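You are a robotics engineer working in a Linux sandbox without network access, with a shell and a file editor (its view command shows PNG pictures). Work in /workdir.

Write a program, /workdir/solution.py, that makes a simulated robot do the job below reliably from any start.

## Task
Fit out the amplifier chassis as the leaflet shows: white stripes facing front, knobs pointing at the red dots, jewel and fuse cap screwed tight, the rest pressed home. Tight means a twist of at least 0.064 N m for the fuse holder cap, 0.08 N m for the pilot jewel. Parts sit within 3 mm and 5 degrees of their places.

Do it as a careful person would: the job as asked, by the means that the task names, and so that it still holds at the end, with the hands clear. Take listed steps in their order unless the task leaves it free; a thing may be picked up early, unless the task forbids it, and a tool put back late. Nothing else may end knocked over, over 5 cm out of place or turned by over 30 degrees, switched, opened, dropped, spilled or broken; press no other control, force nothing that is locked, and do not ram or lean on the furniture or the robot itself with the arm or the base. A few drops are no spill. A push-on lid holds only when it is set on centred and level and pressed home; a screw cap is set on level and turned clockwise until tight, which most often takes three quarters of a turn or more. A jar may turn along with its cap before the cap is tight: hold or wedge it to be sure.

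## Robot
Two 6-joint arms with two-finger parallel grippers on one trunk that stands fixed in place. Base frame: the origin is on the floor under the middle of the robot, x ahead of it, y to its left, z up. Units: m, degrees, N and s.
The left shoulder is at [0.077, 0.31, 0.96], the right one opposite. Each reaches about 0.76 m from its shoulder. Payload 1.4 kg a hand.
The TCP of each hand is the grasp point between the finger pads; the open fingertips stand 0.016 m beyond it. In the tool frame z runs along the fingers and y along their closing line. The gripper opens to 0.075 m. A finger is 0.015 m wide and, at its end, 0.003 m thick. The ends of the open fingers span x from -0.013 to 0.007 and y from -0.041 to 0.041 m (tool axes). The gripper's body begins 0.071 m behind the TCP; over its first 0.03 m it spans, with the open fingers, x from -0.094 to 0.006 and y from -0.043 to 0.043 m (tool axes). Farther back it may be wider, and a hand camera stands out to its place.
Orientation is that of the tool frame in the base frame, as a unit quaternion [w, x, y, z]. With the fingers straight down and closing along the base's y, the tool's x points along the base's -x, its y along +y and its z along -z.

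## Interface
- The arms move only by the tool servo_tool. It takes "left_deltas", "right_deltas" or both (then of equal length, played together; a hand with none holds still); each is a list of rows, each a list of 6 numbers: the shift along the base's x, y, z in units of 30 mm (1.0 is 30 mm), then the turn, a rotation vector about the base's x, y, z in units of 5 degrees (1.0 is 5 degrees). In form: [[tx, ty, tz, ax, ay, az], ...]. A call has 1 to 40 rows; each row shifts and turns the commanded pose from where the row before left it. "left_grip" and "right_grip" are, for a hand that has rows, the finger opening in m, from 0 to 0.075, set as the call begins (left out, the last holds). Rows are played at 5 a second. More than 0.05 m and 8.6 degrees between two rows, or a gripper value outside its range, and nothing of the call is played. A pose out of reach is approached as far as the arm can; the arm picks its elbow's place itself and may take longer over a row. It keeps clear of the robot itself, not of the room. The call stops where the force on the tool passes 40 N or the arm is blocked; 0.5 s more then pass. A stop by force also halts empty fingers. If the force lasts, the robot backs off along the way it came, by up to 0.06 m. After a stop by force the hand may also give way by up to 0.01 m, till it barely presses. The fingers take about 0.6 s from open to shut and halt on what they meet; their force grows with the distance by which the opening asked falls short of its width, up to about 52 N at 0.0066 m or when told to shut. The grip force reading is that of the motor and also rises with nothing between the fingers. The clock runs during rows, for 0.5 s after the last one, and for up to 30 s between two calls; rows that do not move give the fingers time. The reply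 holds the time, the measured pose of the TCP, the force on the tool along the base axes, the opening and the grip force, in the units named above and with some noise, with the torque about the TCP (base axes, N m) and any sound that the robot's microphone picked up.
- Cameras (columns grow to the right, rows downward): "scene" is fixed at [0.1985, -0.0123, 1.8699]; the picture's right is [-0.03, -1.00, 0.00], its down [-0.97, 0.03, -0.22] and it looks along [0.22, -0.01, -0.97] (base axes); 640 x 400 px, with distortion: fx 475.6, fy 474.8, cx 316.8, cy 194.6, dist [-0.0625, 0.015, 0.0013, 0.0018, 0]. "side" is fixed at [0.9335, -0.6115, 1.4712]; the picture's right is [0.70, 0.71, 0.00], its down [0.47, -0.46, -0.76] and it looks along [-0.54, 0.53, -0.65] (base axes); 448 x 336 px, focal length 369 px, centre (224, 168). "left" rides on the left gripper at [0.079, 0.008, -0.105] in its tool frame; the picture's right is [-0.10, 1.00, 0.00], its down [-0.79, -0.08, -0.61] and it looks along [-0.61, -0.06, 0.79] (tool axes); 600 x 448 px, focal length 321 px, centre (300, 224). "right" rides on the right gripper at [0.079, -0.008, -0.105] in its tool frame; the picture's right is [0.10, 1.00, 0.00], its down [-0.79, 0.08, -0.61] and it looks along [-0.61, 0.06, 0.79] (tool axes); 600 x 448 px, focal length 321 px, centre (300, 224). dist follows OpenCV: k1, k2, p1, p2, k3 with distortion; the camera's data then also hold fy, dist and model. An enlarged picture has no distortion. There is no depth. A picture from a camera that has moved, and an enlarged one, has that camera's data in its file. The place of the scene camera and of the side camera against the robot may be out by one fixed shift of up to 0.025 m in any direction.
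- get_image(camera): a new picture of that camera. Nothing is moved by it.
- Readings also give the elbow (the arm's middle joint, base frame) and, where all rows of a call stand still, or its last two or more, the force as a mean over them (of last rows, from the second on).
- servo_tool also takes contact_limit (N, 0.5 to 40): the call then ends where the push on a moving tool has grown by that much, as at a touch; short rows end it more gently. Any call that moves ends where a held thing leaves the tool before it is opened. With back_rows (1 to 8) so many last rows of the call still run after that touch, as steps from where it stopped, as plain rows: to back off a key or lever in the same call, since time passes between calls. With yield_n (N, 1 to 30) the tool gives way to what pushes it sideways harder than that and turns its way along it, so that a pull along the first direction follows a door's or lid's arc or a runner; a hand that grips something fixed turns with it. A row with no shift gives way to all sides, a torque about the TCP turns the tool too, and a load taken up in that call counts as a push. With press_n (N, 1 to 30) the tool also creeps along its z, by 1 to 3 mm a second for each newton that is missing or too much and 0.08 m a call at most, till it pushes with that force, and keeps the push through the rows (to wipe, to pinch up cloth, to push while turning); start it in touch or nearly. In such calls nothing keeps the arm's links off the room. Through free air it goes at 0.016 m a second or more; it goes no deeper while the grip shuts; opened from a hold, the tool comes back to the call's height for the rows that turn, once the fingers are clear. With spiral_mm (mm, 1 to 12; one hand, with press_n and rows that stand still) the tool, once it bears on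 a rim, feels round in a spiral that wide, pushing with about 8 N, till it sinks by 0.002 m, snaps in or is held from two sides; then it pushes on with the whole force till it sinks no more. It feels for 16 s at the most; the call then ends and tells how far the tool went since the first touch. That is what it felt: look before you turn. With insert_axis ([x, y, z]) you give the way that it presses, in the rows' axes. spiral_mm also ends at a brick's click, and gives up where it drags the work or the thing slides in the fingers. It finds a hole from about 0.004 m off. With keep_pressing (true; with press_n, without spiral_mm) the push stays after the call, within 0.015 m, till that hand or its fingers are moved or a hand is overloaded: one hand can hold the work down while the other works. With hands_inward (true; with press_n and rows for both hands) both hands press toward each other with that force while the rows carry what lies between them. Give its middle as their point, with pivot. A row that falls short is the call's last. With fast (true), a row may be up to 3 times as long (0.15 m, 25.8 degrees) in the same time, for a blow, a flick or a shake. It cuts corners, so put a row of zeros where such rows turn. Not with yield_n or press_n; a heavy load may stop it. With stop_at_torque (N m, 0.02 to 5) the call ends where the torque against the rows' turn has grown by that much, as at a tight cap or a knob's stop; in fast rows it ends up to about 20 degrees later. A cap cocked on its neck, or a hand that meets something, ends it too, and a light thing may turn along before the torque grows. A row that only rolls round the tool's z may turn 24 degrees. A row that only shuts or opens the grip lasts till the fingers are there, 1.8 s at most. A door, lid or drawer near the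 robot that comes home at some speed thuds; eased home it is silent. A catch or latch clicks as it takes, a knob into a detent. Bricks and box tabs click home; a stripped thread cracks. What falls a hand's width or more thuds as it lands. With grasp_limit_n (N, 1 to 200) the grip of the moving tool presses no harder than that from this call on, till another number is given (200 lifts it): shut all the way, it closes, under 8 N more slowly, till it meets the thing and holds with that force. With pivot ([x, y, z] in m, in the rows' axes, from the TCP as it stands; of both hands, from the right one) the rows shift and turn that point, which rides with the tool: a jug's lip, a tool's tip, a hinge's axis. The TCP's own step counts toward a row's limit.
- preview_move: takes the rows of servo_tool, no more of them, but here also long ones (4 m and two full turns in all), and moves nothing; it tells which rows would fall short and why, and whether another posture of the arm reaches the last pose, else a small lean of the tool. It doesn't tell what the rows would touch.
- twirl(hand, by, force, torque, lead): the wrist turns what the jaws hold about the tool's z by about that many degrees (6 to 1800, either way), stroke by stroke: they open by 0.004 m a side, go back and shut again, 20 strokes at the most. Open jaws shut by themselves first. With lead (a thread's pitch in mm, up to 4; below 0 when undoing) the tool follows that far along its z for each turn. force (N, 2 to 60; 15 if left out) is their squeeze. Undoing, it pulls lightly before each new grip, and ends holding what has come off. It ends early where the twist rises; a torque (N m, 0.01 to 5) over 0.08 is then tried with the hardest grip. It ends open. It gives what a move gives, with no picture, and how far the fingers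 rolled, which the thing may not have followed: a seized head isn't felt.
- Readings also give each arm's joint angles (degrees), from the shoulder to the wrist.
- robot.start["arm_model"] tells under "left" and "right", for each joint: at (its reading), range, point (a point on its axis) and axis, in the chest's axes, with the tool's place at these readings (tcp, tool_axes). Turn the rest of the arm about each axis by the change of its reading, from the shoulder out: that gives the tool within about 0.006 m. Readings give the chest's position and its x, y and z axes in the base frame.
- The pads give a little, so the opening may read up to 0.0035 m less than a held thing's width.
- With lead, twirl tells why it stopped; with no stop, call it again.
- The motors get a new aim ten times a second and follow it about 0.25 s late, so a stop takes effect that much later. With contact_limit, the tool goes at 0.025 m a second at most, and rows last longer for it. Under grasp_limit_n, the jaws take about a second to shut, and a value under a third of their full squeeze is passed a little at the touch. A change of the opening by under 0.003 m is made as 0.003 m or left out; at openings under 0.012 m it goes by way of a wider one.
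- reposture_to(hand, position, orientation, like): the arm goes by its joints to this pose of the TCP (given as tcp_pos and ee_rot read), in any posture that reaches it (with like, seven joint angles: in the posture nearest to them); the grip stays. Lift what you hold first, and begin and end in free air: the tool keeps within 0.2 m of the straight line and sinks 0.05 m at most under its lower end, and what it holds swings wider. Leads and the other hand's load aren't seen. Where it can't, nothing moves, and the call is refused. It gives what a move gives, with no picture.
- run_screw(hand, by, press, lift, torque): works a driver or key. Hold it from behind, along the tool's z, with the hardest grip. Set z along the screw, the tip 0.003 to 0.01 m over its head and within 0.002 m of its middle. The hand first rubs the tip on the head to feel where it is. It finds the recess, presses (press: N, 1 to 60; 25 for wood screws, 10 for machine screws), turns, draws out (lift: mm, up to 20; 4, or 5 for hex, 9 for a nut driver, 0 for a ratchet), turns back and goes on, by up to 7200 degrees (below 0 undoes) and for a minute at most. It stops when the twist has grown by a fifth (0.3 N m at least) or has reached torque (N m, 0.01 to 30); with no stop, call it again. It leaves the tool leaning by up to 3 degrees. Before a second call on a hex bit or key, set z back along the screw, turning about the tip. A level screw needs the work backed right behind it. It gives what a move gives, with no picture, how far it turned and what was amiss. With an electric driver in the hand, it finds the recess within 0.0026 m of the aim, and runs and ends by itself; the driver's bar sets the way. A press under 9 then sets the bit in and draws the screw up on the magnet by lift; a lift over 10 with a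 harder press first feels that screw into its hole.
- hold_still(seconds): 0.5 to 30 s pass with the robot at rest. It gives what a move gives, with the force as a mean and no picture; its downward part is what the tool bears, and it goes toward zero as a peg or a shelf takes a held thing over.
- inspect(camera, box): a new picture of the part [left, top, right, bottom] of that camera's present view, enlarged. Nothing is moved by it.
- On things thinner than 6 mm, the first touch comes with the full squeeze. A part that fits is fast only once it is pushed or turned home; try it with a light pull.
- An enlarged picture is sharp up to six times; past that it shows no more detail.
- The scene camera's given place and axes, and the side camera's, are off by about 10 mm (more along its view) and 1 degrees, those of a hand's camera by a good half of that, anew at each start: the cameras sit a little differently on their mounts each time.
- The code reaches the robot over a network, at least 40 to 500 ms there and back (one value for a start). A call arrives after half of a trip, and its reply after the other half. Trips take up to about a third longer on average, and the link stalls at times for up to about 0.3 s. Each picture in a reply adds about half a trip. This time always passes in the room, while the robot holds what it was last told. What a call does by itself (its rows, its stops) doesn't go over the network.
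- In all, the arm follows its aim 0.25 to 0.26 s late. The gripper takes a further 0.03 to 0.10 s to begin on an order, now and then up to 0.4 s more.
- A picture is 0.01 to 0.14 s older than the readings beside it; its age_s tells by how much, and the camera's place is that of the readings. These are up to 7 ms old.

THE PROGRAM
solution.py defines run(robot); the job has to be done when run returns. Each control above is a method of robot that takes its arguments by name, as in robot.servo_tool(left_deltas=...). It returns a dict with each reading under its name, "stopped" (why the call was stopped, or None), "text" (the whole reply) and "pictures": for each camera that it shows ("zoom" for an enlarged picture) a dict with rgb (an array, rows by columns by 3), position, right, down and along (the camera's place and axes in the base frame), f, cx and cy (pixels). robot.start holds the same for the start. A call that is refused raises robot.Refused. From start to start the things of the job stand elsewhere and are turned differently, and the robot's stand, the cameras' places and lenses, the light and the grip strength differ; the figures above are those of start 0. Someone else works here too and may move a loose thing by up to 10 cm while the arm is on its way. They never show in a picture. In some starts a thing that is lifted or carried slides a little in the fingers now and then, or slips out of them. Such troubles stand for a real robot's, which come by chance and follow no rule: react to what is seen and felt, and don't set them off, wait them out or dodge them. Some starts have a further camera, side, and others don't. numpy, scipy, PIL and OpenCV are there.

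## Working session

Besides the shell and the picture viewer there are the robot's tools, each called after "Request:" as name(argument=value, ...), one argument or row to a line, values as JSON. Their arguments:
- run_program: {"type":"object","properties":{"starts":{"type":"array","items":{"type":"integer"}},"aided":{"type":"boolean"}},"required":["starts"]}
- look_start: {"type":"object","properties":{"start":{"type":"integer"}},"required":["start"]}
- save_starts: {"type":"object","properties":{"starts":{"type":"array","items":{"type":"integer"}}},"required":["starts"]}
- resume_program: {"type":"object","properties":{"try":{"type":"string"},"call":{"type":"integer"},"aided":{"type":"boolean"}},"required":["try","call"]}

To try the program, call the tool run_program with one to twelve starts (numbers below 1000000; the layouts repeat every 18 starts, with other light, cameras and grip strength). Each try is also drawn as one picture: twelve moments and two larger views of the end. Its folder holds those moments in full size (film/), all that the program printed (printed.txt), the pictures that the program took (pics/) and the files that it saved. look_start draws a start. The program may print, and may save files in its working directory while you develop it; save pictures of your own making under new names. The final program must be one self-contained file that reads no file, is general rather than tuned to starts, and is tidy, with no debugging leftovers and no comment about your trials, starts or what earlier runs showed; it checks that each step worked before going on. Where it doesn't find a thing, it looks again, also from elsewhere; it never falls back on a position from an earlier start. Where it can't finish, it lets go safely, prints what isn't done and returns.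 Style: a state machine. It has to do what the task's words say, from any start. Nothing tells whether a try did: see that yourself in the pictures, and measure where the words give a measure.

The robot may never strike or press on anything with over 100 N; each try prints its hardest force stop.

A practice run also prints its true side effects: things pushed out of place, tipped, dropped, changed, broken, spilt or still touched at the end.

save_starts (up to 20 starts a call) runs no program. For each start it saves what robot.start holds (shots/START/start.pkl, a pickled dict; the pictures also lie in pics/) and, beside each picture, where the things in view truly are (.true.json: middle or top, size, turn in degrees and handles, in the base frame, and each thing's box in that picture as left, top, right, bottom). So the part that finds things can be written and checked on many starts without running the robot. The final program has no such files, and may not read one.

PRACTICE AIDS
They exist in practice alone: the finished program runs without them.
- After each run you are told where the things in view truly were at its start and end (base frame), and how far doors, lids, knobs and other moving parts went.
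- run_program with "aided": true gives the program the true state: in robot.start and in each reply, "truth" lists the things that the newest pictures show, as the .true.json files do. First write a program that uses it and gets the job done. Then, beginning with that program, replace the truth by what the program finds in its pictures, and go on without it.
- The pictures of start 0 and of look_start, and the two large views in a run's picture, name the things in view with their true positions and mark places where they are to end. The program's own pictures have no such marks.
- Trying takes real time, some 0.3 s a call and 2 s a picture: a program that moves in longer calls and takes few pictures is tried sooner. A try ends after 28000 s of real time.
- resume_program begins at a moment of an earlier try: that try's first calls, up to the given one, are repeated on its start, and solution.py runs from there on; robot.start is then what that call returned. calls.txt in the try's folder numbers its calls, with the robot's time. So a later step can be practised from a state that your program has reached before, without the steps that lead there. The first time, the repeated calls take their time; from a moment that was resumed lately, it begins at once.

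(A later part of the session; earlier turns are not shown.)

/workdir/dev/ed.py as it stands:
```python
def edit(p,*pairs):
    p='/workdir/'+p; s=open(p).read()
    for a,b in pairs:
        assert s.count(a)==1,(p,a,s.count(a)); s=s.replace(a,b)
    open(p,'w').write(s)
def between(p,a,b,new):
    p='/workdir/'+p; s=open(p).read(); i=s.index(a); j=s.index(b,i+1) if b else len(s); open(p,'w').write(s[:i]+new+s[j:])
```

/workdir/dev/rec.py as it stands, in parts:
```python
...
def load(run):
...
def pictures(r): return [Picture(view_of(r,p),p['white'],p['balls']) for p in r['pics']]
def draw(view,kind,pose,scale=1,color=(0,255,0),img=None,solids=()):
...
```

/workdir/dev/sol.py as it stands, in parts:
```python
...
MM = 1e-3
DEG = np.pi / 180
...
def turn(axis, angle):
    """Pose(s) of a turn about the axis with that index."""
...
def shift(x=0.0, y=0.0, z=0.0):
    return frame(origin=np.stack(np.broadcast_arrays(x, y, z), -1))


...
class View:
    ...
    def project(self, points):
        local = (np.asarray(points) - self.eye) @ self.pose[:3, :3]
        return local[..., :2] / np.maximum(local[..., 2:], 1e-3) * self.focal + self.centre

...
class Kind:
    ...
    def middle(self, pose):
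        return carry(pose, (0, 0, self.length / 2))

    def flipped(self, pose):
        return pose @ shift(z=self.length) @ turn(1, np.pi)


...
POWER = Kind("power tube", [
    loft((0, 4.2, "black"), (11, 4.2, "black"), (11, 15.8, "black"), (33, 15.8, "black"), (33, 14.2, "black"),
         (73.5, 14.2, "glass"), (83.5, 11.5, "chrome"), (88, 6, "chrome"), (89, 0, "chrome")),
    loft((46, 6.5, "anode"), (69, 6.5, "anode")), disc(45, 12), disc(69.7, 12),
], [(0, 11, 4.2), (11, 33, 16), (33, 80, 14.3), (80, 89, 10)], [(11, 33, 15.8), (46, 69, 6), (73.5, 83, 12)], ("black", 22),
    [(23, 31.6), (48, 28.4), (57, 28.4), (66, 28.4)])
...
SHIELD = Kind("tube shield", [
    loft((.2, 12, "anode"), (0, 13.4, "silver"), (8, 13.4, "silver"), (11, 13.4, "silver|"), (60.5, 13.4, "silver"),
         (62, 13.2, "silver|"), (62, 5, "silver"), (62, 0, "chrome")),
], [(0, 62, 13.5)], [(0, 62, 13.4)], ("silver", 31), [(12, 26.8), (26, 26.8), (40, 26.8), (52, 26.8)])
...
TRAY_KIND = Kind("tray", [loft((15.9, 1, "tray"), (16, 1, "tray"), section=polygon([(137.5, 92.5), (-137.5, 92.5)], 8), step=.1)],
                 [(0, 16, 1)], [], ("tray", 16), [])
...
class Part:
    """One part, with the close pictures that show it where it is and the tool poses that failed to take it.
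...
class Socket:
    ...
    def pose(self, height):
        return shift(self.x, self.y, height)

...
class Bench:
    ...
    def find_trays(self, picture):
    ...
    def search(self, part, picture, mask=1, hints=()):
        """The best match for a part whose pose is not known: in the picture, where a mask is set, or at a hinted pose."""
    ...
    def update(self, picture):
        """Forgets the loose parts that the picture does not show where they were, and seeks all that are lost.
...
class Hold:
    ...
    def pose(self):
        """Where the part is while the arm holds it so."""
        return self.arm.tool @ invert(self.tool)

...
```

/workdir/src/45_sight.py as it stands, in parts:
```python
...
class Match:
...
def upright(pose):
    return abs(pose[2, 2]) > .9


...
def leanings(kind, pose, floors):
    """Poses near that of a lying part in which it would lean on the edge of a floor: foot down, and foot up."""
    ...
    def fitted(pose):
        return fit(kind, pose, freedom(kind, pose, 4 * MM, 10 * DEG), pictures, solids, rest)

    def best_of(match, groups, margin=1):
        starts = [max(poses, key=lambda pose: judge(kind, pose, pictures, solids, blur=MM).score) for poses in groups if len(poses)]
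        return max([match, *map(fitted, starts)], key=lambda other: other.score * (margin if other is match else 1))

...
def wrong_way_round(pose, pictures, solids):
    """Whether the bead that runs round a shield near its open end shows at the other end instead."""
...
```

```bash
cd /workdir; cat src/45_sight.py; cat dev/as0.py dev/rec.py
```

```text
# ---------------------------------------------------------------------------------------------
# Finding parts in pictures
# ---------------------------------------------------------------------------------------------

LEANING = np.sin(14 * DEG)  # a lying part that slopes more than this rests on something at one end


def hidden(points, eye, solids, balls=()):
    """Which of the points the solids or the balls hide from the eye."""
    rays = unit(eye - points)
    probes = points[:, None] + rays[:, None] * 1.5 * MM * 1.18 ** np.arange(30)[:, None]
    blocked = clearance(np.concatenate([probes, 0 * probes[..., :1]], -1), solids, 0) < -.4 * MM
    if len(balls):
        toward = balls[:, :3] - points[:, None]
        ahead = np.clip((toward * rays[:, None]).sum(-1), 0, length(eye - points)[:, None] - .04)
        blocked |= (length(toward - ahead[..., None] * rays[:, None]) < balls[:, 3] + 1.5 * MM).any(1)
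    return blocked


class Picture:
    """A view, prepared for matching: its edges, and the odds of each material against the bare ground."""

    def __init__(self, view, white, balls=()):
        self.view, self.balls, self.maps = view, balls, {}
        self.white = white  #DEV
        self.shown = cv2.erode(view.rgb.any(-1).astype(np.uint8), np.ones((5, 5), np.uint8)).astype(np.float32)
        logs = np.log(cv2.GaussianBlur(view.rgb.astype(np.float32), (0, 0), .8) / np.float32(white) + .05)
        self.colours = logs @ np.float32([[1 / 3, 1, 0], [1 / 3, -1, 1], [1 / 3, 0, -1]])
        slopes = cv2.Sobel(self.colours, -1, 1, 0, scale=1 / 8) + 1j * cv2.Sobel(self.colours, -1, 0, 1, scale=1 / 8)
        doubled = (slopes ** 2).sum(-1)
        doubled *= self.shown / (np.abs(doubled) + np.float32(.03 ** 2))
        self.edges = np.dstack([doubled.real, doubled.imag])
        plate = np.full_like(self.shown, .01)
        view.paint(plate, PLATE.top(), .6)
        self.ground = sum(share * self.density(name) for name, share in GROUND.items()) + plate * self.density("plate") + .05

    def density(self, name):
        mean, spread, _ = map(np.float32, MATERIALS[name])
        return (1 + (((self.colours - mean) / spread) ** 2).sum(-1) / 6) ** -4.5 / np.float32(14 * spread.prod())

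    def edge_map(self, blur):
        if blur not in self.maps:
            sharp = cv2.GaussianBlur(self.edges, (0, 0), blur)
            self.maps[blur] = (sharp - cv2.GaussianBlur(sharp, (0, 0), 2.5 * blur)) * (1 + .6 * blur)
        return self.maps[blur]

    def odds(self, name):
        if name not in self.maps:
            share = MATERIALS[name][2]
            self.maps[name] = np.clip(np.log(share + (1 - share) * self.density(name) / self.ground), -2, 2) * self.shown / 2
        return self.maps[name]

    def read(self, image, points):
        pixels = self.view.project(points).astype(np.float32)
        return cv2.remap(image, pixels, None, cv2.INTER_LINEAR)


class Look:
    """What a picture should show of a part near some pose: stretches of edge and patches of material."""

    def __init__(self, picture, kind, pose, solids=None, patches=150):
        self.picture, view = picture, picture.view
        eye = carry(invert(pose), view.eye)
        self.scale = view.focal / max(view.depth(kind.middle(pose)), .03)

        areas = np.maximum((kind.faces[:, 3:6] * unit(eye - kind.faces[:, :3])).sum(1), 0)
        chosen = np.searchsorted(np.cumsum(areas), (np.arange(patches) + .5) * areas.sum() / patches)
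        faces = kind.faces[chosen]
        rays = unit(eye - kind.edges[:, :3])
        one, other = (kind.edges[:, 6:9] * rays).sum(1) > 0, (kind.edges[:, 9:12] * rays).sum(1) > 0
        edges = kind.edges[(one != other) | (one & (kind.edges[:, 12] > 0))]

        points = np.vstack([faces[:, :3], edges[:, :3]])
        outer = ~hidden(points, eye, kind.opaque)
        placed = carry(pose, points)
        pixels = view.project(placed)
        seen = outer & view.shows(pixels, 2) & (picture.read(picture.shown, placed[None])[0] > .9)
        if solids is not None:
            seen[seen] = ~hidden(placed[seen], view.eye, solids, picture.balls)
        self.share = seen[:patches].sum() / max(outer[:patches].sum(), 1)
        faces, self.patch = faces[seen[:patches]], areas.sum() / patches
        normals, rays = unit(faces[:, 3:6]), unit(eye - faces[:, :3])
        mirrors_ground = (2 * (normals * rays).sum(1)[:, None] * normals - rays) @ pose[2, :3] < 0
        self.faces = faces[~mirrors_ground | (faces[:, 6] != NAMES.index("silver"))]
        edges = edges[seen[patches:]]
        spans = (view.project(carry(pose, edges[:, :3] + edges[:, 3:6])) - pixels[patches:][seen[patches:]]) @ (1, 1j)
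        weights = -spans ** 2 / np.maximum(np.abs(spans), 1e-6) / self.scale
        self.points, self.weights = edges[:, :3], np.c_[weights.real, weights.imag]
        self.span, self.area = np.abs(weights).sum(), len(faces) * self.patch

    def edge_support(self, poses, blur):
        """The length of the part's edges that the picture bears out, at each of these poses."""
        if not len(self.points):
            return np.zeros(len(poses))
        image = self.picture.edge_map(2 ** int(np.clip(np.log2(blur * self.scale) + .5, 0, 3)))
        return np.einsum("nmk,mk->n", self.picture.read(image, carry(poses, self.points)), self.weights)

    def colour_support(self, poses):
        """The area of the part that has the right colours, less that which has wrong ones."""
        support = np.zeros(len(poses))
        for material in np.unique(self.faces[:, 6]):
            points = carry(poses, self.faces[self.faces[:, 6] == material, :3])
            support += self.picture.read(self.picture.odds(NAMES[int(material)]), points).sum(1)
        return support * self.patch


@dataclass
class Match:
    """A fitted pose, with how well edges and colours agree (up to about 1) and how much was in sight."""
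    pose: np.ndarray
    score: float
    edges: float
    colours: float
    share: float


def fit(kind, guess, spread, pictures, solids=(), rest=None, colour=100.0, rounds=4):
    """The pose near the guess that suits the pictures best.

    Each row of `spread` is a shift and a turn about the part's middle by which the guess may be off.
    `rest`, if given, lowers poses onto what lies under them.
    """
    random = np.random.default_rng(0)
    spread, middle = np.asarray(spread, float), shift(z=kind.length / 2)
    mean, root = np.zeros(len(spread)), np.eye(len(spread))

    def poses(draws):
        moved = advance(guess @ middle, draws @ spread) @ invert(middle)
        return rest(moved) if rest else moved

    for stage in range(rounds):
        looks = [Look(picture, kind, poses(mean[None])[0], solids) for picture in pictures]
        for _ in range(3):
            draws = mean + np.vstack([0 * mean, random.normal(size=(150 if stage else 600, len(mean))) @ root])
            tried = poses(draws)
            blur = .3 * np.sqrt(carry(tried, [(0, 0, 0), (0, 0, kind.length)])[..., :2].var(0).sum() / 4)
            scores = sum(look.edge_support(tried, blur) + colour * look.colour_support(tried) for look in looks)
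            scores -= 2 * MM * (draws ** 2).sum(1) + (2.5 * kind.middle(tried)[:, 2] if rest else 0)
            best = draws[np.argsort(-scores)[:20]]
            mean = best[:3].mean(0)
            root = np.linalg.cholesky(.8 * (best - mean).T @ (best - mean) / len(best) + .2 * root.T @ root).T
    return judge(kind, poses(mean[None])[0], pictures, solids, colour)


def judge(kind, pose, pictures, solids=(), colour=100.0, blur=.3 * MM):
    looks = [Look(picture, kind, pose, solids) for picture in pictures]
    edges = sum(look.edge_support(pose[None], blur)[0] for look in looks)
    colours = sum(look.colour_support(pose[None])[0] for look in looks)
    return Match(pose, edges + colour * colours, edges / max(sum(look.span for look in looks), 1e-6),
                 colours / max(sum(look.area for look in looks), 1e-9), max(look.share for look in looks))


def upright(pose):
    return abs(pose[2, 2]) > .9


def level(points, floors):
    """The height of what lies under each point: the table or one of these boxes."""
    heights = np.full(points.shape[:-1], TABLE)
    for floor in floors:
        over = (np.abs((points - floor.pose[:3, 3]) @ floor.pose[:3, :2]) < floor.half[:2] - 1.5 * MM).all(-1)
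        heights[over] = np.maximum(heights[over], floor.pose[2, 3] + floor.half[2])
    return heights


def lowered(kind, poses, floors):
    """The poses, lowered or raised till the part touches what lies under it."""
    axis = poses[..., None, None, :3, 2]
    across = unit(np.cross(axis, (1e-6, 0, 1)))
    angles = np.array([-50, -25, 0, 25, 50, 180])[:, None] * DEG
    under = np.cos(angles) * np.cross(axis, across) + np.sin(angles) * across
    points = poses[..., None, None, :3, 3] + axis * kind.profile[:, None, :1] + under * kind.profile[:, None, 1:]
    return shift(z=(level(points, floors) - points[..., 2]).max((-1, -2))) @ poses


def leanings(kind, pose, floors):
    """Poses near that of a lying part in which it would lean on the edge of a floor: foot down, and foot up."""
    axis = unit(pose[:3, 2] * (1, 1, 0))
    middles = kind.middle(pose) + np.outer(np.linspace(-.24, .24, 9) * kind.length, axis)
    yaws = np.arctan2(axis[1], axis[0]) + np.array([-20, 0, 20, 160, 180, 200]) * DEG
    poses = shift(*middles.T)[:, None, None] @ turn(2, yaws)[:, None] @ turn(1, np.arange(25, 91, 5) * DEG)
    poses = poses.reshape(-1, *poses.shape[2:]) @ shift(z=-kind.length / 2)
    groups = []
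    for poses in (lowered(kind, poses, floors), lowered(kind, kind.flipped(poses), floors)):
        lowest = kind.middle(poses)[..., 2].argmin(1)
        poses = poses[lowest > 0, lowest[lowest > 0]]
        groups.append(poses[np.abs(poses[:, 2, 2]) > LEANING])
    return groups


def freedom(kind, pose, distance, angle):
    """The ways in which a resting part may be off a pose, for `fit`."""
    rows = [(distance, 0, 0, 0, 0, 0), (0, distance, 0, 0, 0, 0)]
    if not upright(pose):
        rows.append((0, 0, 0, *unit(np.cross(pose[:3, 2], UP)) * angle * (1.3 if kind is SHIELD or abs(pose[2, 2]) > LEANING else .2)))
    if not upright(pose) or kind is KNOB:
        rows.append((0, 0, 0, 0, 0, angle))
    return rows


def rough_scores(kind, poses, picture, bare):
    """Colour support of many poses at once, where the mask `bare` is set, regardless of what hides what."""
    areas = length(kind.faces[:, 3:6])
    faces = kind.faces[np.searchsorted(np.cumsum(areas), (np.arange(144) + .5) * areas.sum() / 144)]
    rays = unit(carry(invert(poses), picture.view.eye))
    scores = np.zeros(len(poses))
    for material in np.unique(faces[:, 6]):
        own = faces[faces[:, 6] == material]
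        odds = picture.read(cv2.blur(picture.odds(NAMES[int(material)]) * bare, (3, 3)), carry(poses, own[:, :3]))
        scores += (odds * np.maximum(rays @ unit(own[:, 3:6]).T, 0)).sum(1)
    return scores


def stances(kind, step=15):
    """The ways in which a part can come to rest, at all headings that make a difference."""
    yaws = turn(2, np.arange(0, 360, step) * DEG)
    if kind is KNOB:
        return np.concatenate(yaws @ turn(0, [0, KNOB_TILT, -KNOB_TILT, np.pi])[:, None])
    return np.concatenate([yaws[:1], yaws @ turn(1, 90 * DEG)])


def candidates(kind, picture, bare, floors):
    """Resting poses of a part that the picture suggests, the likeliest first."""
    view, (material, height) = picture.view, kind.mark
    scale = view.focal / view.depth(view.on_level(view.size / 2, TABLE))
    marks = cv2.GaussianBlur(np.maximum(picture.odds(material), 0) * bare, (0, 0), .5 * kind.radius * scale)
    step = max(1, round(.3 * kind.radius * scale))
    coarse = marks[::step, ::step]
    order = np.argsort(-coarse.ravel())[:320]
    pixels = step * np.c_[order % coarse.shape[1], order // coarse.shape[1]][coarse.ravel()[order] > .08]
    if not len(pixels):
        return
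    poses = []
    for stance in stances(kind):
        rise = max(stance[2, 2] * height * MM, kind.radius)
        ground = level(view.on_level(pixels, TRAY + rise), floors)
        spots = view.on_level(pixels, ground[:, None] + rise)
        poses.append(shift(*spots.T) @ stance @ shift(z=-height * MM))
    poses = np.concatenate(poses)
    poses = poses[np.argsort(-rough_scores(kind, poses, picture, bare))[:4000]]
    middles = kind.middle(poses)
    while len(poses):
        yield poses[0]
        turned = (np.abs(poses[:, :3, 2] @ poses[0, :3, 2]) < .7) & (kind is not KNOB)
        others = turned | (length(middles - middles[0]) > max(kind.length / 2, 1.5 * kind.radius))
        poses, middles = poses[others], middles[others]


def fit_resting(kind, guess, pictures, solids, floors):
    """Fits a part that stands or lies on something, trying it also the other ways round."""
    def rest(poses):
        return lowered(kind, poses, floors)

    def fitted(pose):
        return fit(kind, pose, freedom(kind, pose, 4 * MM, 10 * DEG), pictures, solids, rest)

    def best_of(match, groups, margin=1):
        starts = [max(poses, key=lambda pose: judge(kind, pose, pictures, solids, blur=MM).score) for poses in groups if len(poses)]
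        return max([match, *map(fitted, starts)], key=lambda other: other.score * (margin if other is match else 1))

    match = fitted(guess)
    if kind is KNOB:
        return best_of(match, np.split(rest(shift(*kind.middle(match.pose)) @ stances(kind, 20) @ shift(z=-kind.length / 2)), 4))
    if not upright(guess):
        axis = match.pose[:3, 2]
        if abs(axis[2]) > .1 and kind is not SHIELD:
            flat = turn(2, np.arctan2(axis[1], axis[0])) @ turn(1, 90 * DEG)
            match = best_of(match, [[shift(*kind.middle(match.pose)) @ flat @ shift(z=-kind.length / 2)]])
        match = best_of(match, leanings(kind, match.pose, floors), 1.2)
    elif kind is not SHIELD:
        return match
    matches = sorted([match, fitted(kind.flipped(match.pose))], key=lambda match: -match.score)
    return matches[kind is SHIELD and not upright(guess) and wrong_way_round(matches[0].pose, pictures, solids)]


def wall(pose, eye, radius, heights, angles):
    """A grid of points on the wall of a part, at angles from where that faces the eye; and those angles in its frame."""
    x, y, _ = carry(invert(pose), eye)
    angles = np.arctan2(y, x) + angles
    points = np.broadcast_arrays(radius * np.cos(angles), radius * np.sin(angles), heights[:, None])
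    return carry(pose, np.stack(points, -1)), angles


def wrong_way_round(pose, pictures, solids):
    """Whether the bead that runs round a shield near its open end shows at the other end instead."""
    evidence = 0
    for picture in pictures:
        view = picture.view
        points = wall(pose, view.eye, SHIELD.radius, np.linspace(0, SHIELD.length, 125), np.linspace(-50, 50, 21) * DEG)[0]
        grey = np.log(picture.read(cv2.GaussianBlur(view.rgb.mean(-1, np.float32), (0, 0), .7), points) + 10)
        ripples = np.abs(grey[:-6] + grey[6:] - 2 * grey[3:-3])
        beads = points[[18, -19]]
        seen = view.shows(view.project(beads), 8) & ~hidden(beads.reshape(-1, 3), view.eye, solids, picture.balls).reshape(2, -1)
        seen = seen.all(0) & (abs(unit(view.eye - SHIELD.middle(pose)) @ pose[:3, 2]) < .93)
        if seen.sum() > 8:
            foot, top = (np.median(rows[11:22, seen].max(0)) + .02 for rows in (ripples, ripples[::-1]))
            evidence += np.log(top / foot)
    trace(f"  bead {-evidence:.1f}") if len(pictures) > 1 else 0  #DEV
    return bool(evidence > .6)


def stripe_turn(kind, pose, picture, solids):
    """The turn about its axis that a part has beyond its pose, going by its white stripe; None if that does not show."""
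    foot, top, radius = MM * np.array(STRIPES[kind])
    step = .5 * DEG
    points, angles = wall(pose, picture.view.eye, radius, np.linspace(foot, top, 15), np.arange(-160, 161) * step)
    whiteness = np.median(np.log(picture.read(picture.view.rgb, points).min(-1) + 8.0), 0)
    rise, width = whiteness[10:] - whiteness[:-10], round(STRIPE_WIDTH / radius / step)
    response = np.minimum(rise[:-width], -rise[width:])
    response[hidden(points[7], picture.view.eye, solids, picture.balls)[5 + width // 2:][:len(response)]] = 0
    places = np.arange(len(response))
    weights = np.maximum(response - .5 * response.max(), 0) * (np.abs(places - np.argmax(response)) < 12)
    trace(f"  stripe {response.max():.2f} at {(np.argmax(response) + 5 + width / 2 - 160) / 2:.1f}")  #DEV
    if response.max() < .4:
        return None
    return wrap(angles[0] + (np.average(places, weights=weights) + 5 + width / 2) * step - np.pi)


from rec import *
import time
run=sys.argv[1]; R=load(run); S=[r for r in R if r['name']=='search']; r=S[0]; P=pictures(r)[0]
B=Bench(); B.find_trays(P); B.first=P
n=int(sys.argv[2])
for rr,p in zip(S[:n],B.parts): p.pose=rr['match'] and rr['match']['pose']
k=B.parts[n].kind
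print([(t['name'],(t['p']*1e3).round().tolist(),t['tilt']) for t in r['truths'] if t['name']==k.name])
m=S[n]['match']; print('live',m and ((k.middle(m['pose'])*1e3).round(),round(m['edges'],2),round(m['colours'],2)))
t0=time.process_time(); B.search(Part(k),P); print(k.name,time.process_time()-t0)
for o in B.options: print('   ',(k.middle(o.pose)*1e3).round(),o.pose[2,2].round(2),round(o.score*1e3),round(o.edges,2),round(o.colours,2),round(o.share,2),plausible(o))
for g in islice(candidates(k,P,B.bare(P),B.floors),10): print((k.middle(g)*1e3).round(),g[2,2].round(1),B.possible(Part(k),g))
img=P.view.rgb.copy(); b=B.bare(P); img[b==0]=img[b==0]//2+np.uint8([0,0,60])
cv2.imwrite('/workdir/dev/v/a.png',img[...,::-1])
import sys,pickle,os,glob
sys.path.insert(0,'/workdir/dev')
from sol import *
import sol
np.set_printoptions(precision=3,suppress=True,linewidth=170)
def load(run):
    out=[]
    with open(f'/workdir/runs/{run}/records.pkl','rb') as f:
        while True:
            try: r=pickle.load(f)
            except EOFError: break
            r['run']=run; r['K']=KINDS[r['kind']]
            if 'solids' in r: r['solids']=[Solid(*s) for s in r['solids']]
            out.append(r)
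    return out
import functools
@functools.cache
def names(run):
    calls=[int(l.split()[0]) for l in open(f'/workdir/runs/{run}/calls.txt') if 'inspect' in l]
    return dict(zip(calls,sorted(glob.glob(f'/workdir/runs/{run}/pics/*_zoom.png'),key=lambda p:int(os.path.basename(p).split('_')[0]))))
def view_of(r,p):
    t=p['tag']; d=f'/workdir/runs/{r["run"]}/'
    path=d+t if isinstance(t,str) else names(r['run'])[t]
    return View(cv2.imread(path)[...,::-1].copy(),p['focal'],p['centre'],p['pose'])
def pictures(r): return [Picture(view_of(r,p),p['white'],p['balls']) for p in r['pics']]
def draw(view,kind,pose,scale=1,color=(0,255,0),img=None,solids=()):
    if img is None: img=cv2.resize(view.rgb,None,fx=scale,fy=scale,interpolation=cv2.INTER_CUBIC)
    if pose is not None:
        L=Look(Picture(view,np.array([200,200,200.])),kind,pose)
        for u,v in (view.project(carry(pose,L.points))+.5)*scale-.5: cv2.circle(img,(int(round(u)),int(round(v))),1,color,-1)
    for s in solids:
        pts=s.corners()
        for u,v in (view.project(pts)+.5)*scale-.5:
            if abs(u)<5000 and abs(v)<5000: cv2.circle(img,(int(round(u)),int(round(v))),1,(255,255,0),-1)
    return img
def upright_img(view,img):
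    return img[::-1,::-1] if view.pose[2,1]>0 else img
def montage(imgs,cols,w=600,h=448,path='/workdir/dev/v/a.png'):
    rows=(len(imgs)+cols-1)//cols; M=np.zeros((rows*h,cols*w,3),np.uint8)
    for i,im in enumerate(imgs):
        s=min(w/im.shape[1],h/im.shape[0]); im=cv2.resize(np.ascontiguousarray(im),None,fx=s,fy=s,interpolation=cv2.INTER_AREA)
        M[i//cols*h:i//cols*h+im.shape[0],i%cols*w:i%cols*w+im.shape[1]]=im[:h,:w]
    cv2.imwrite(path,M[...,::-1])
if __name__=='__main__':
    run=sys.argv[1]; ns=[int(x) for x in sys.argv[2:]]
    R=load(run)
    if not ns:
        print([(r['name'],r['n']) for r in R if r['name'] in('held','seated','seen')]); sys.exit()
    imgs=[]
    for r in R:
        if r['n'] in ns and r['name']!='refit':
            for p in r['pics']:
                v=view_of(r,p); im=draw(v,r['K'],r['match'] and r['match']['pose'],solids=FITTINGS[2:])
                im=np.ascontiguousarray(upright_img(v,im)); cv2.putText(im,f"{r['name']} {r['n']}",(5,20),0,.6,(255,255,0),2); imgs.append(im)
    montage(imgs,min(3,len(imgs)))
```

```bash
cd /workdir; cat src/40_parts.py | cut -c1-200
```

```text
# ---------------------------------------------------------------------------------------------
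# The parts: what they look like. A part's frame has its origin in the middle of its foot and z
# along its axis; its stripe faces -x, and a knob points along x.
# ---------------------------------------------------------------------------------------------

# Colours against that of the top plate, as logarithms: brightness, red over green and green over
# blue, each with its spread; last, the share of the pixels that show the surroundings instead.
MATERIALS = {
    "table": ((-.27, .15, .25), (.11, .04, .05), 0),
    "shaded table": ((-.55, .19, .32), (.22, .05, .06), 0),
    "tray": ((-.35, -.16, -.16), (.11, .04, .035), .1),
    "shaded tray": ((-.6, -.18, -.16), (.2, .04, .04), 0),
    "plate": ((-.1, 0, .01), (.18, .025, .03), 0),
    "black": ((-1.45, -.02, -.02), (.35, .1, .1), .1),
    "brown": ((-.9, .46, .28), (.35, .11, .13), .1),
    "blue": ((-.9, -.45, -.56), (.3, .14, .15), .1),
    "red": ((-.95, 1.2, -.07), (.3, .35, .07), .1),
    "wine": ((-1.15, .72, -.04), (.35, .2, .07), .1),
    "glossy wine": ((-.7, .45, -.04), (.55, .35, .07), .2),
    "white": ((-.03, 0, -.04), (.2, .035, .04), .1),
    "silver": ((-.1, -.01, -.04), (.3, .06, .08), .3),
    "chrome": ((-.7, .06, .05), (.5, .1, .14), .4),
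    "anode": ((-.95, .03, .02), (.35, .05, .06), .15),
    "glass": ((-1, .08, .12), (.35, .1, .14), .4),
}
GROUND = {"table": .3, "shaded table": .2, "tray": .2, "shaded tray": .15}
NAMES = list(MATERIALS)
CIRCLE = np.exp(2j * np.pi * np.arange(32) / 32)


def polygon(half, step=3.0):
    """Points round a polygon, as complex numbers, from the corners of its left half."""
    corners = [complex(x, y) for x, y in half] + [complex(x, -y) for x, y in reversed(half)]
    return np.concatenate([np.linspace(a, b, int(np.ceil(abs(b - a) / step)), endpoint=False)
                           for a, b in zip(corners, corners[1:] + corners[:1])])


def loft(*rows, section=CIRCLE, step=3.0):
    """Faces and edges of a body; each row (height, radius, material) in millimetres ends one band.

    A face is its middle, its normal times its area, and its material. An edge is its middle, its
    span, the normals on its two sides, whether it always shows, and its material.
    """
    rings, materials, seams = [(rows[0][0], 0)], [], []
    for z, radius, material in [*rows, (rows[-1][0], 0, rows[-1][2])]:
        count = int(np.ceil(np.hypot(z - rings[-1][0], radius - rings[-1][1]) / step))
        rings += list(np.linspace(rings[-1], (z, radius), count + 1)[1:])
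        materials += [NAMES.index(material.rstrip("|"))] * count
        seams += [material] * count
    heights, radii = np.array(rings).T[..., None]
    here = MM * np.stack(np.broadcast_arrays(radii * section.real, radii * section.imag, heights), -1)
    beside = np.roll(here, -1, 1)
    areas = np.cross(beside[1:] - here[:-1], here[1:] - beside[:-1]) / 2
    normals = unit(areas)
    materials = np.broadcast_to(np.array(materials)[:, None, None], areas.shape[:2] + (1,))
    faces = np.concatenate([(here[1:] + here[:-1] + beside[1:] + beside[:-1]) / 4, areas, materials], -1)
    edges = []
    seams = (np.array(seams[1:]) != np.array(seams[:-1]))[:, None, None]
    for start, end, one, other, seam, material in [
            (here[:-1], here[1:], normals, np.roll(normals, 1, 1), False, materials),
            (here[1:-1], beside[1:-1], normals[1:], normals[:-1], seams, materials[1:])]:
        sharp = seam | ((one * other).sum(-1, keepdims=True) < .8)
        edges.append(np.concatenate([(start + end) / 2, end - start, one, other, sharp, material], -1).reshape(-1, 14))
    edges = np.vstack(edges)
    return faces.reshape(-1, 7), edges[edges[:, 13] != NAMES.index("anode")]


def disc(z, radius):
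    """A thin mica disc in a tube: only its rim shows."""
    return np.zeros((0, 7)), loft((z, radius, "white"), (z + .1, 0, "white"), step=99)[1]


class Kind:
    """A kind of part, in millimetres.

    `bodies` are what it looks like, `bulk` and `opaque` cylinders (foot, top, radius) that it fills and
    that can't be seen through, `mark` its most telling material and where that is, and `holds` the
    heights at which it can be gripped, with its width there.
    """

    def __init__(self, name, bodies, bulk, opaque, mark, holds):
        self.name, self.mark, self.holds = name, mark, MM * np.array(holds)
        self.faces, self.edges = (np.vstack(arrays) for arrays in zip(*bodies))
        self.length, self.radius = MM * bulk[-1][1], MM * max(radius for *_, radius in bulk)
        self.bulk, self.opaque = ([Solid.cylinder(np.eye(4), MM * radius, MM * foot, MM * top) for foot, top, radius in rows]
                                  for rows in (bulk, opaque))
        self.profile = MM * np.array([(z, radius) for foot, top, radius in bulk
                                      for z in np.linspace(foot, top, 2 + int(top - foot) // 4)])

    def solids(self, pose):
        return [solid.moved(pose) for solid in self.bulk]

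    @property
    def balls(self):
        """Balls that fill the part."""
        heights = np.linspace(.6 * self.radius, self.length - .6 * self.radius, 1 + int(self.length / self.radius))
        return np.array([(0, 0, z, 1.15 * self.radius) for z in heights])

    def middle(self, pose):
        return carry(pose, (0, 0, self.length / 2))

    def flipped(self, pose):
        return pose @ shift(z=self.length) @ turn(1, np.pi)


RECTIFIER = Kind("rectifier tube", [
    loft((0, 4.2, "black"), (11, 4.2, "black"), (11, 15.8, "brown"), (33, 15.8, "brown"), (33, 14.3, "brown"),
         (47, 18.4, "glass"), (93, 18.4, "glass"), (102.5, 15, "chrome"), (107.5, 8, "chrome"), (109, 0, "chrome")),
    loft((46, 8, "anode"), (88, 8, "anode")), disc(45, 15.5), disc(89.3, 15.5),
], [(0, 11, 4.2), (11, 43, 16), (43, 99, 18.5), (99, 109, 13)], [(11, 33, 15.8), (46, 88, 7), (93, 102, 15)], ("brown", 22),
    [(22, 31.6), (58, 36.8), (70, 36.8), (83, 36.8)])
POWER = Kind("power tube", [
    loft((0, 4.2, "black"), (11, 4.2, "black"), (11, 15.8, "black"), (33, 15.8, "black"), (33, 14.2, "black"),
         (73.5, 14.2, "glass"), (83.5, 11.5, "chrome"), (88, 6, "chrome"), (89, 0, "chrome")),
    loft((46, 6.5, "anode"), (69, 6.5, "anode")), disc(45, 12), disc(69.7, 12),
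], [(0, 11, 4.2), (11, 33, 16), (33, 80, 14.3), (80, 89, 10)], [(11, 33, 15.8), (46, 69, 6), (73.5, 83, 12)], ("black", 22),
    [(23, 31.6), (48, 28.4), (57, 28.4), (66, 28.4)])
PREAMP = Kind("preamp tube", [
    loft((7, 8.5, "glass"), (9, 10.3, "glass"), (45, 10.3, "glass"), (51, 8, "chrome"), (54.3, 1.5, "chrome"),
         (57, 1.2, "glass")),
    loft((19.5, 4.8, "anode"), (37.5, 4.8, "anode")), disc(18.7, 8.5), disc(38.3, 8.5),
], [(0, 7, 4), (7, 50, 10.4), (50, 57, 4)], [(19.5, 37.5, 4.5), (45, 51, 8.5)], ("anode", 28.5),
    [(20, 20.6), (29, 20.6), (38, 20.6)])
SHIELD = Kind("tube shield", [
    loft((.2, 12, "anode"), (0, 13.4, "silver"), (8, 13.4, "silver"), (11, 13.4, "silver|"), (60.5, 13.4, "silver"),
         (62, 13.2, "silver|"), (62, 5, "silver"), (62, 0, "chrome")),
], [(0, 62, 13.5)], [(0, 62, 13.4)], ("silver", 31), [(12, 26.8), (26, 26.8), (40, 26.8), (52, 26.8)])
CAPACITOR = Kind("can capacitor", [
    loft((0, 4.2, "black"), (10, 4.2, "black"), (10, 17.4, "blue"), (77.8, 17.4, "blue"), (80, 15.7, "blue"),
         (80, 13.5, "blue"), (80, 0, "white")),
], [(0, 10, 4.2), (10, 80, 17.5)], [(10, 79, 17.2)], ("blue", 45), [(36, 34.8), (52, 34.8), (68, 34.8)])
BULB = Kind("pilot bulb", [
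    loft((0, 4.5, "chrome"), (9, 4.5, "chrome"), (9, 6, "white"), (20, 6, "white"), (24, 4.4, "white"), (26, 1.5, "white")),
], [(0, 9, 4.5), (9, 26, 6)], [(9, 22, 5.5)], ("white", 18), [(15, 12), (17.5, 12), (20, 12)])
FUSE = Kind("mains fuse", [
    loft((0, 3.1, "chrome"), (6, 3.1, "chrome"), (26.5, 3.1, "glass"), (32, 3.1, "chrome")),
], [(0, 32, 3.1)], [(26, 32, 3)], ("chrome", 29), [(16, 6.2), (23, 6.2), (26.5, 6.2), (29.5, 6.2)])
CAP = Kind("fuse holder cap", [
    loft((0, 9.7, "black"), (18.7, 9.7, "black"), (20, 8.6, "black")),
], [(0, 20, 9.5)], [(0, 19, 9.3)], ("black", 10), [(10, 19), (14, 19)])
JEWEL = Kind("pilot jewel", [
    loft((.2, 9, "black"), (0, 11.8, "chrome"), (12, 11.8, "chrome"), (12, 10.3, "chrome"), (24, 10.3, "red"),
         (29.5, 7.7, "red"), (31.5, 4, "red"), (32, 0, "red")),
], [(0, 12, 12), (12, 32, 10.3)], [(0, 12, 11.8), (12, 26, 9.5)], ("red", 21), [(8, 23.6), (11, 23.6), (20, 20.6)])
KNOB = Kind("pointer knob", [
    loft((0, 3, "black"), (0, 10.5, "wine"), (4, 10.5, "wine"), (4, 7, "wine"), (10.5, 7, "wine")),
    loft((5, 1, "wine"), (17.4, 1, "wine"), (17.4, 0, "glossy wine"), section=polygon([(18.7, .8), (0, 5.9), (-13.8, 4.7)])),
    loft((17.6, 1, "white"), (17.7, 1, "white"), section=polygon([(18.7, .85), (1, .85)])),
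], [(0, 6.5, 10.5), (6.5, 18, 7)], [(0, 4, 10.5), (4, 10, 6.5), (10, 17, 4)], ("wine", 11), [(12, 14), (14, 14), (16, 14)])
TRAY_KIND = Kind("tray", [loft((15.9, 1, "tray"), (16, 1, "tray"), section=polygon([(137.5, 92.5), (-137.5, 92.5)], 8), step=.1)],
                 [(0, 16, 1)], [], ("tray", 16), [])

# The heights between which a part's white stripe runs, and how far that is from its axis.
STRIPES = {RECTIFIER: (15, 30, 16.4), POWER: (15, 30, 16.4), CAPACITOR: (18, 68, 18)}
STRIPE_WIDTH = 4 * MM
THREADED = (CAP, JEWEL)
KEYED = (*STRIPES, KNOB)
SMALL = (BULB, FUSE, CAP, JEWEL, KNOB)
# The length of a knob's pointer, how far its middle is from the axis, and how far a knob on its side is tilted.
POINTER_LENGTH, POINTER_MIDDLE, KNOB_TILT = 33 * MM, 2.45 * MM, 108 * DEG
KINDS = {kind.name: kind for kind in (CAPACITOR, RECTIFIER, POWER, SHIELD, JEWEL, KNOB, PREAMP, CAP, BULB, FUSE)}  #DEV
```

```bash
cd /workdir/dev; export OMP_NUM_THREADS=1 OPENBLAS_NUM_THREADS=1; cat > t118.py <<'E'
from rec import *
run=sys.argv[1]; R=load(run); S=[r for r in R if r['name']=='search']; r=S[0]; P=pictures(r)[0]
B=Bench(); B.find_trays(P); B.update(P)
img=P.view.rgb.copy(); sc=3
im=cv2.resize(img,None,fx=sc,fy=sc,interpolation=cv2.INTER_CUBIC)
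for p in B.parts:
    if p.pose is not None: im=draw(P.view,p.kind,p.pose,sc,img=im)
for t in B.trays: im=draw(P.view,TRAY_KIND,t,sc,(255,0,0),img=im)
c=P.view.project(np.array([float(sys.argv[2]),float(sys.argv[3]),-24])*MM)*sc
h=int(sys.argv[4])*sc
x,y=int(c[0]),int(c[1])
cv2.imwrite('v/a.png',im[max(0,y-h):y+h,max(0,x-h):x+h,::-1])
for p in B.parts:
    if p.pose is not None: print(p.kind.name,(p.kind.middle(p.pose)*1e3).round(),np.degrees(np.arccos(p.pose[2,2])).round())
print([(t['name'],(t['p']*1e3).round().tolist(),t['tilt']) for t in r['truths'] if 'power' in t['name']])
E
python3 t118.py 035_start118 64 214 120 | cut -c1-200
```

```text
can capacitor [-82. 350. -12.] 0.0
rectifier tube [ 26. 467. -39.] 90.0
power tube [ 64. 214. -24.] 125.0
power tube [-82. 260.  -9.] 0.0
tube shield [  -5. -384.  -28.] 90.0
tube shield [  97. -219.  -44.] 90.0
tube shield [  19. -198.  -44.] 90.0
pilot jewel [-179. -364.  -30.] 92.0
pointer knob [ -62. -305.  -33.] 0.0
pointer knob [ -62. -246.  -33.] 0.0
pointer knob [ -62. -365.  -33.] 0.0
fuse holder cap [-201. -265.  -32.] 0.0
preamp tube [-246.  309.  -46.] 94.0
preamp tube [-215.  412.  -45.] 96.0
preamp tube [-116.  432.  -48.] 90.0
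pilot bulb [-122. -325.  -38.] 0.0
mains fuse [-122. -244.  -37.] 0.0
[('power tube', [71.0, 217.0, -43.0], 92), ('power tube', [-82.0, 260.0, -7.0], 0)]
```

View /workdir/dev/v/a.png

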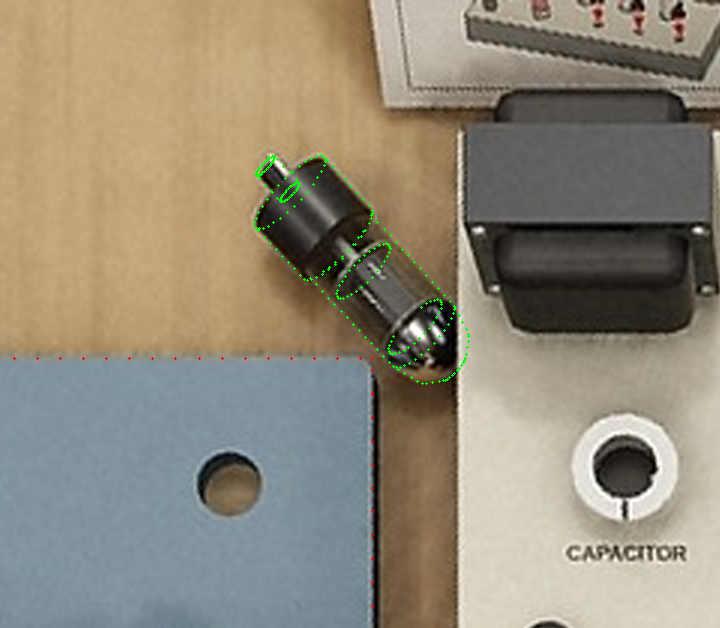

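```bash
cd /workdir/dev; export OMP_NUM_THREADS=1 OPENBLAS_NUM_THREADS=1; cat > t118b.py <<'E'
from rec import *
run=sys.argv[1]; R=load(run); S=[r for r in R if r['name']=='search']; r=S[0]; P=pictures(r)[0]
B=Bench(); B.find_trays(P); B.first=P
for rr,p in zip(S[:2],B.parts): p.pose=rr['match'] and rr['match']['pose']
f0=sol.fit
def f(kind,guess,*a,**k):
    m=f0(kind,guess,*a,**k)
    print('fit',(kind.middle(guess)*1e3).round(),np.degrees(np.arccos(guess[2,2])).round(),'->',(kind.middle(m.pose)*1e3).round(),np.degrees(np.arccos(m.pose[2,2])).round(),round(m.score*1e3),round(m.edges,2),round(m.colours,2),round(m.share,2))
    return m
sol.fit=f
B.search(Part(POWER),P)
E
python3 t118b.py 035_start118 | cut -c1-200 | head -40
```

```text
fit [ 71. 216. -42.] 90.0 -> [ 76. 221. -42.] 92.0 229 0.14 0.62 1.0
fit [ 59. 207. -32.] 70.0 -> [ 60. 209. -33.] 73.0 245 0.19 0.67 0.95
fit [ 59. 207. -27.] 120.0 -> [ 64. 214. -24.] 125.0 296 0.23 0.73 0.98
fit [ 64. 214. -24.] 55.0 -> [ 61. 211. -21.] 39.0 254 0.16 0.75 0.99
fit [ 68. 219. -14.] 0.0 -> [ 70. 221. -14.] 0.0 118 0.05 0.66 1.0
fit [-85. 261.   2.] 0.0 -> [-84. 258.   2.] 0.0 135 0.2 0.44 1.0
fit [-246.  299.  -14.] 0.0 -> [-249.  298.  -14.] 0.0 63 0.11 0.17 1.0
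fit [ 54. 207. -42.] 90.0 -> [ 67. 213. -42.] 90.0 209 0.08 0.7 0.95
fit [ 64. 209. -19.] 35.0 -> [ 61. 211. -21.] 39.0 250 0.16 0.74 0.99
fit [ 67. 213. -17.] 140.0 -> [ 64. 214. -24.] 126.0 286 0.23 0.7 0.99
fit [ 64. 214. -24.] 54.0 -> [ 61. 211. -21.] 40.0 252 0.16 0.74 0.99
fit [-83. 261.  -9.] 0.0 -> [-82. 260.  -9.] 0.0 131 0.19 0.44 1.0
fit [-83. 351.  -9.] 0.0 -> [-82. 351.  -9.] 0.0 25 0.34 0.37 0.36
```

```bash
cd /workdir/dev; export OMP_NUM_THREADS=1 OPENBLAS_NUM_THREADS=1; cat > e_3.py <<'E'
from ed import *
edit('src/45_sight.py',('''    if not upright(guess):
        axis = match.pose[:3, 2]
        if abs(axis[2]) > .1 and kind is not SHIELD:
            flat = turn(2, np.arctan2(axis[1], axis[0])) @ turn(1, 90 * DEG)
            match = best_of(match, [[shift(*kind.middle(match.pose)) @ flat @ shift(z=-kind.length / 2)]])
        match = best_of(match, leanings(kind, match.pose, floors), 1.2)
    elif kind is not SHIELD:
        return match
    matches = sorted([match, fitted(kind.flipped(match.pose))], key=lambda match: -match.score)
    return matches[kind is SHIELD and not upright(guess) and wrong_way_round(matches[0].pose, pictures, solids)]
''','''    others, (x, y, z) = [kind.flipped(match.pose)], match.pose[:3, 2]
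    if upright(guess):
        return best_of(match, [others]) if kind is SHIELD else match
    if abs(z) > .1 and kind is not SHIELD:
        flat = shift(*kind.middle(match.pose)) @ turn(2, np.arctan2(y, x)) @ turn(1, 90 * DEG) @ shift(z=-kind.length / 2)
        others += [flat, kind.flipped(flat)]
    match = best_of(match, [[pose] for pose in others])
    match = best_of(match, leanings(kind, match.pose, floors), 1.2)
    if kind is SHIELD and wrong_way_round(match.pose, pictures, solids):
        return fitted(kind.flipped(match.pose))
    return match
'''))
E
python3 e_3.py; python3 build.py log.py; python3 t118b.py 035_start118 | cut -c1-200 | head -40;  python3 t118.py 035_start122 -100 290 190 | cut -c1-200 | tail -3
```

```text
2562 lines
fit [ 71. 216. -42.] 90.0 -> [ 76. 221. -42.] 92.0 229 0.14 0.62 1.0
fit [ 76. 221. -42.] 88.0 -> [ 70. 217. -42.] 90.0 360 0.35 0.77 0.99
fit [ 63. 209. -21.] 40.0 -> [ 61. 211. -21.] 39.0 256 0.16 0.76 0.99
fit [ 63. 209. -27.] 120.0 -> [ 71. 217. -42.] 91.0 362 0.35 0.77 1.0
fit [ 68. 219. -14.] 0.0 -> [ 70. 221. -14.] 0.0 118 0.05 0.66 1.0
fit [-85. 261.   2.] 0.0 -> [-84. 258.   2.] 0.0 135 0.2 0.44 1.0
fit [-246.  299.  -14.] 0.0 -> [-249.  298.  -14.] 0.0 63 0.11 0.17 1.0
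fit [ 54. 207. -42.] 90.0 -> [ 67. 213. -42.] 90.0 209 0.08 0.7 0.95
fit [ 67. 213. -42.] 90.0 -> [ 70. 217. -42.] 90.0 358 0.35 0.76 0.99
fit [ 63. 209. -21.] 40.0 -> [ 61. 211. -21.] 40.0 255 0.16 0.75 0.99
fit [ 66. 213. -35.] 105.0 -> [ 71. 217. -42.] 91.0 364 0.35 0.77 1.0
fit [-83. 261.  -9.] 0.0 -> [-82. 260.  -9.] 0.0 131 0.19 0.44 1.0
fit [-83. 351.  -9.] 0.0 -> [-82. 351.  -9.] 0.0 25 0.34 0.37 0.36
pilot bulb [-122. -325.  -38.] 0.0
mains fuse [-123. -245.  -37.] 0.0
[('power tube', [63.0, 255.0, -43.0], 92), ('power tube', [-102.0, 247.0, -7.0], 0)]
```

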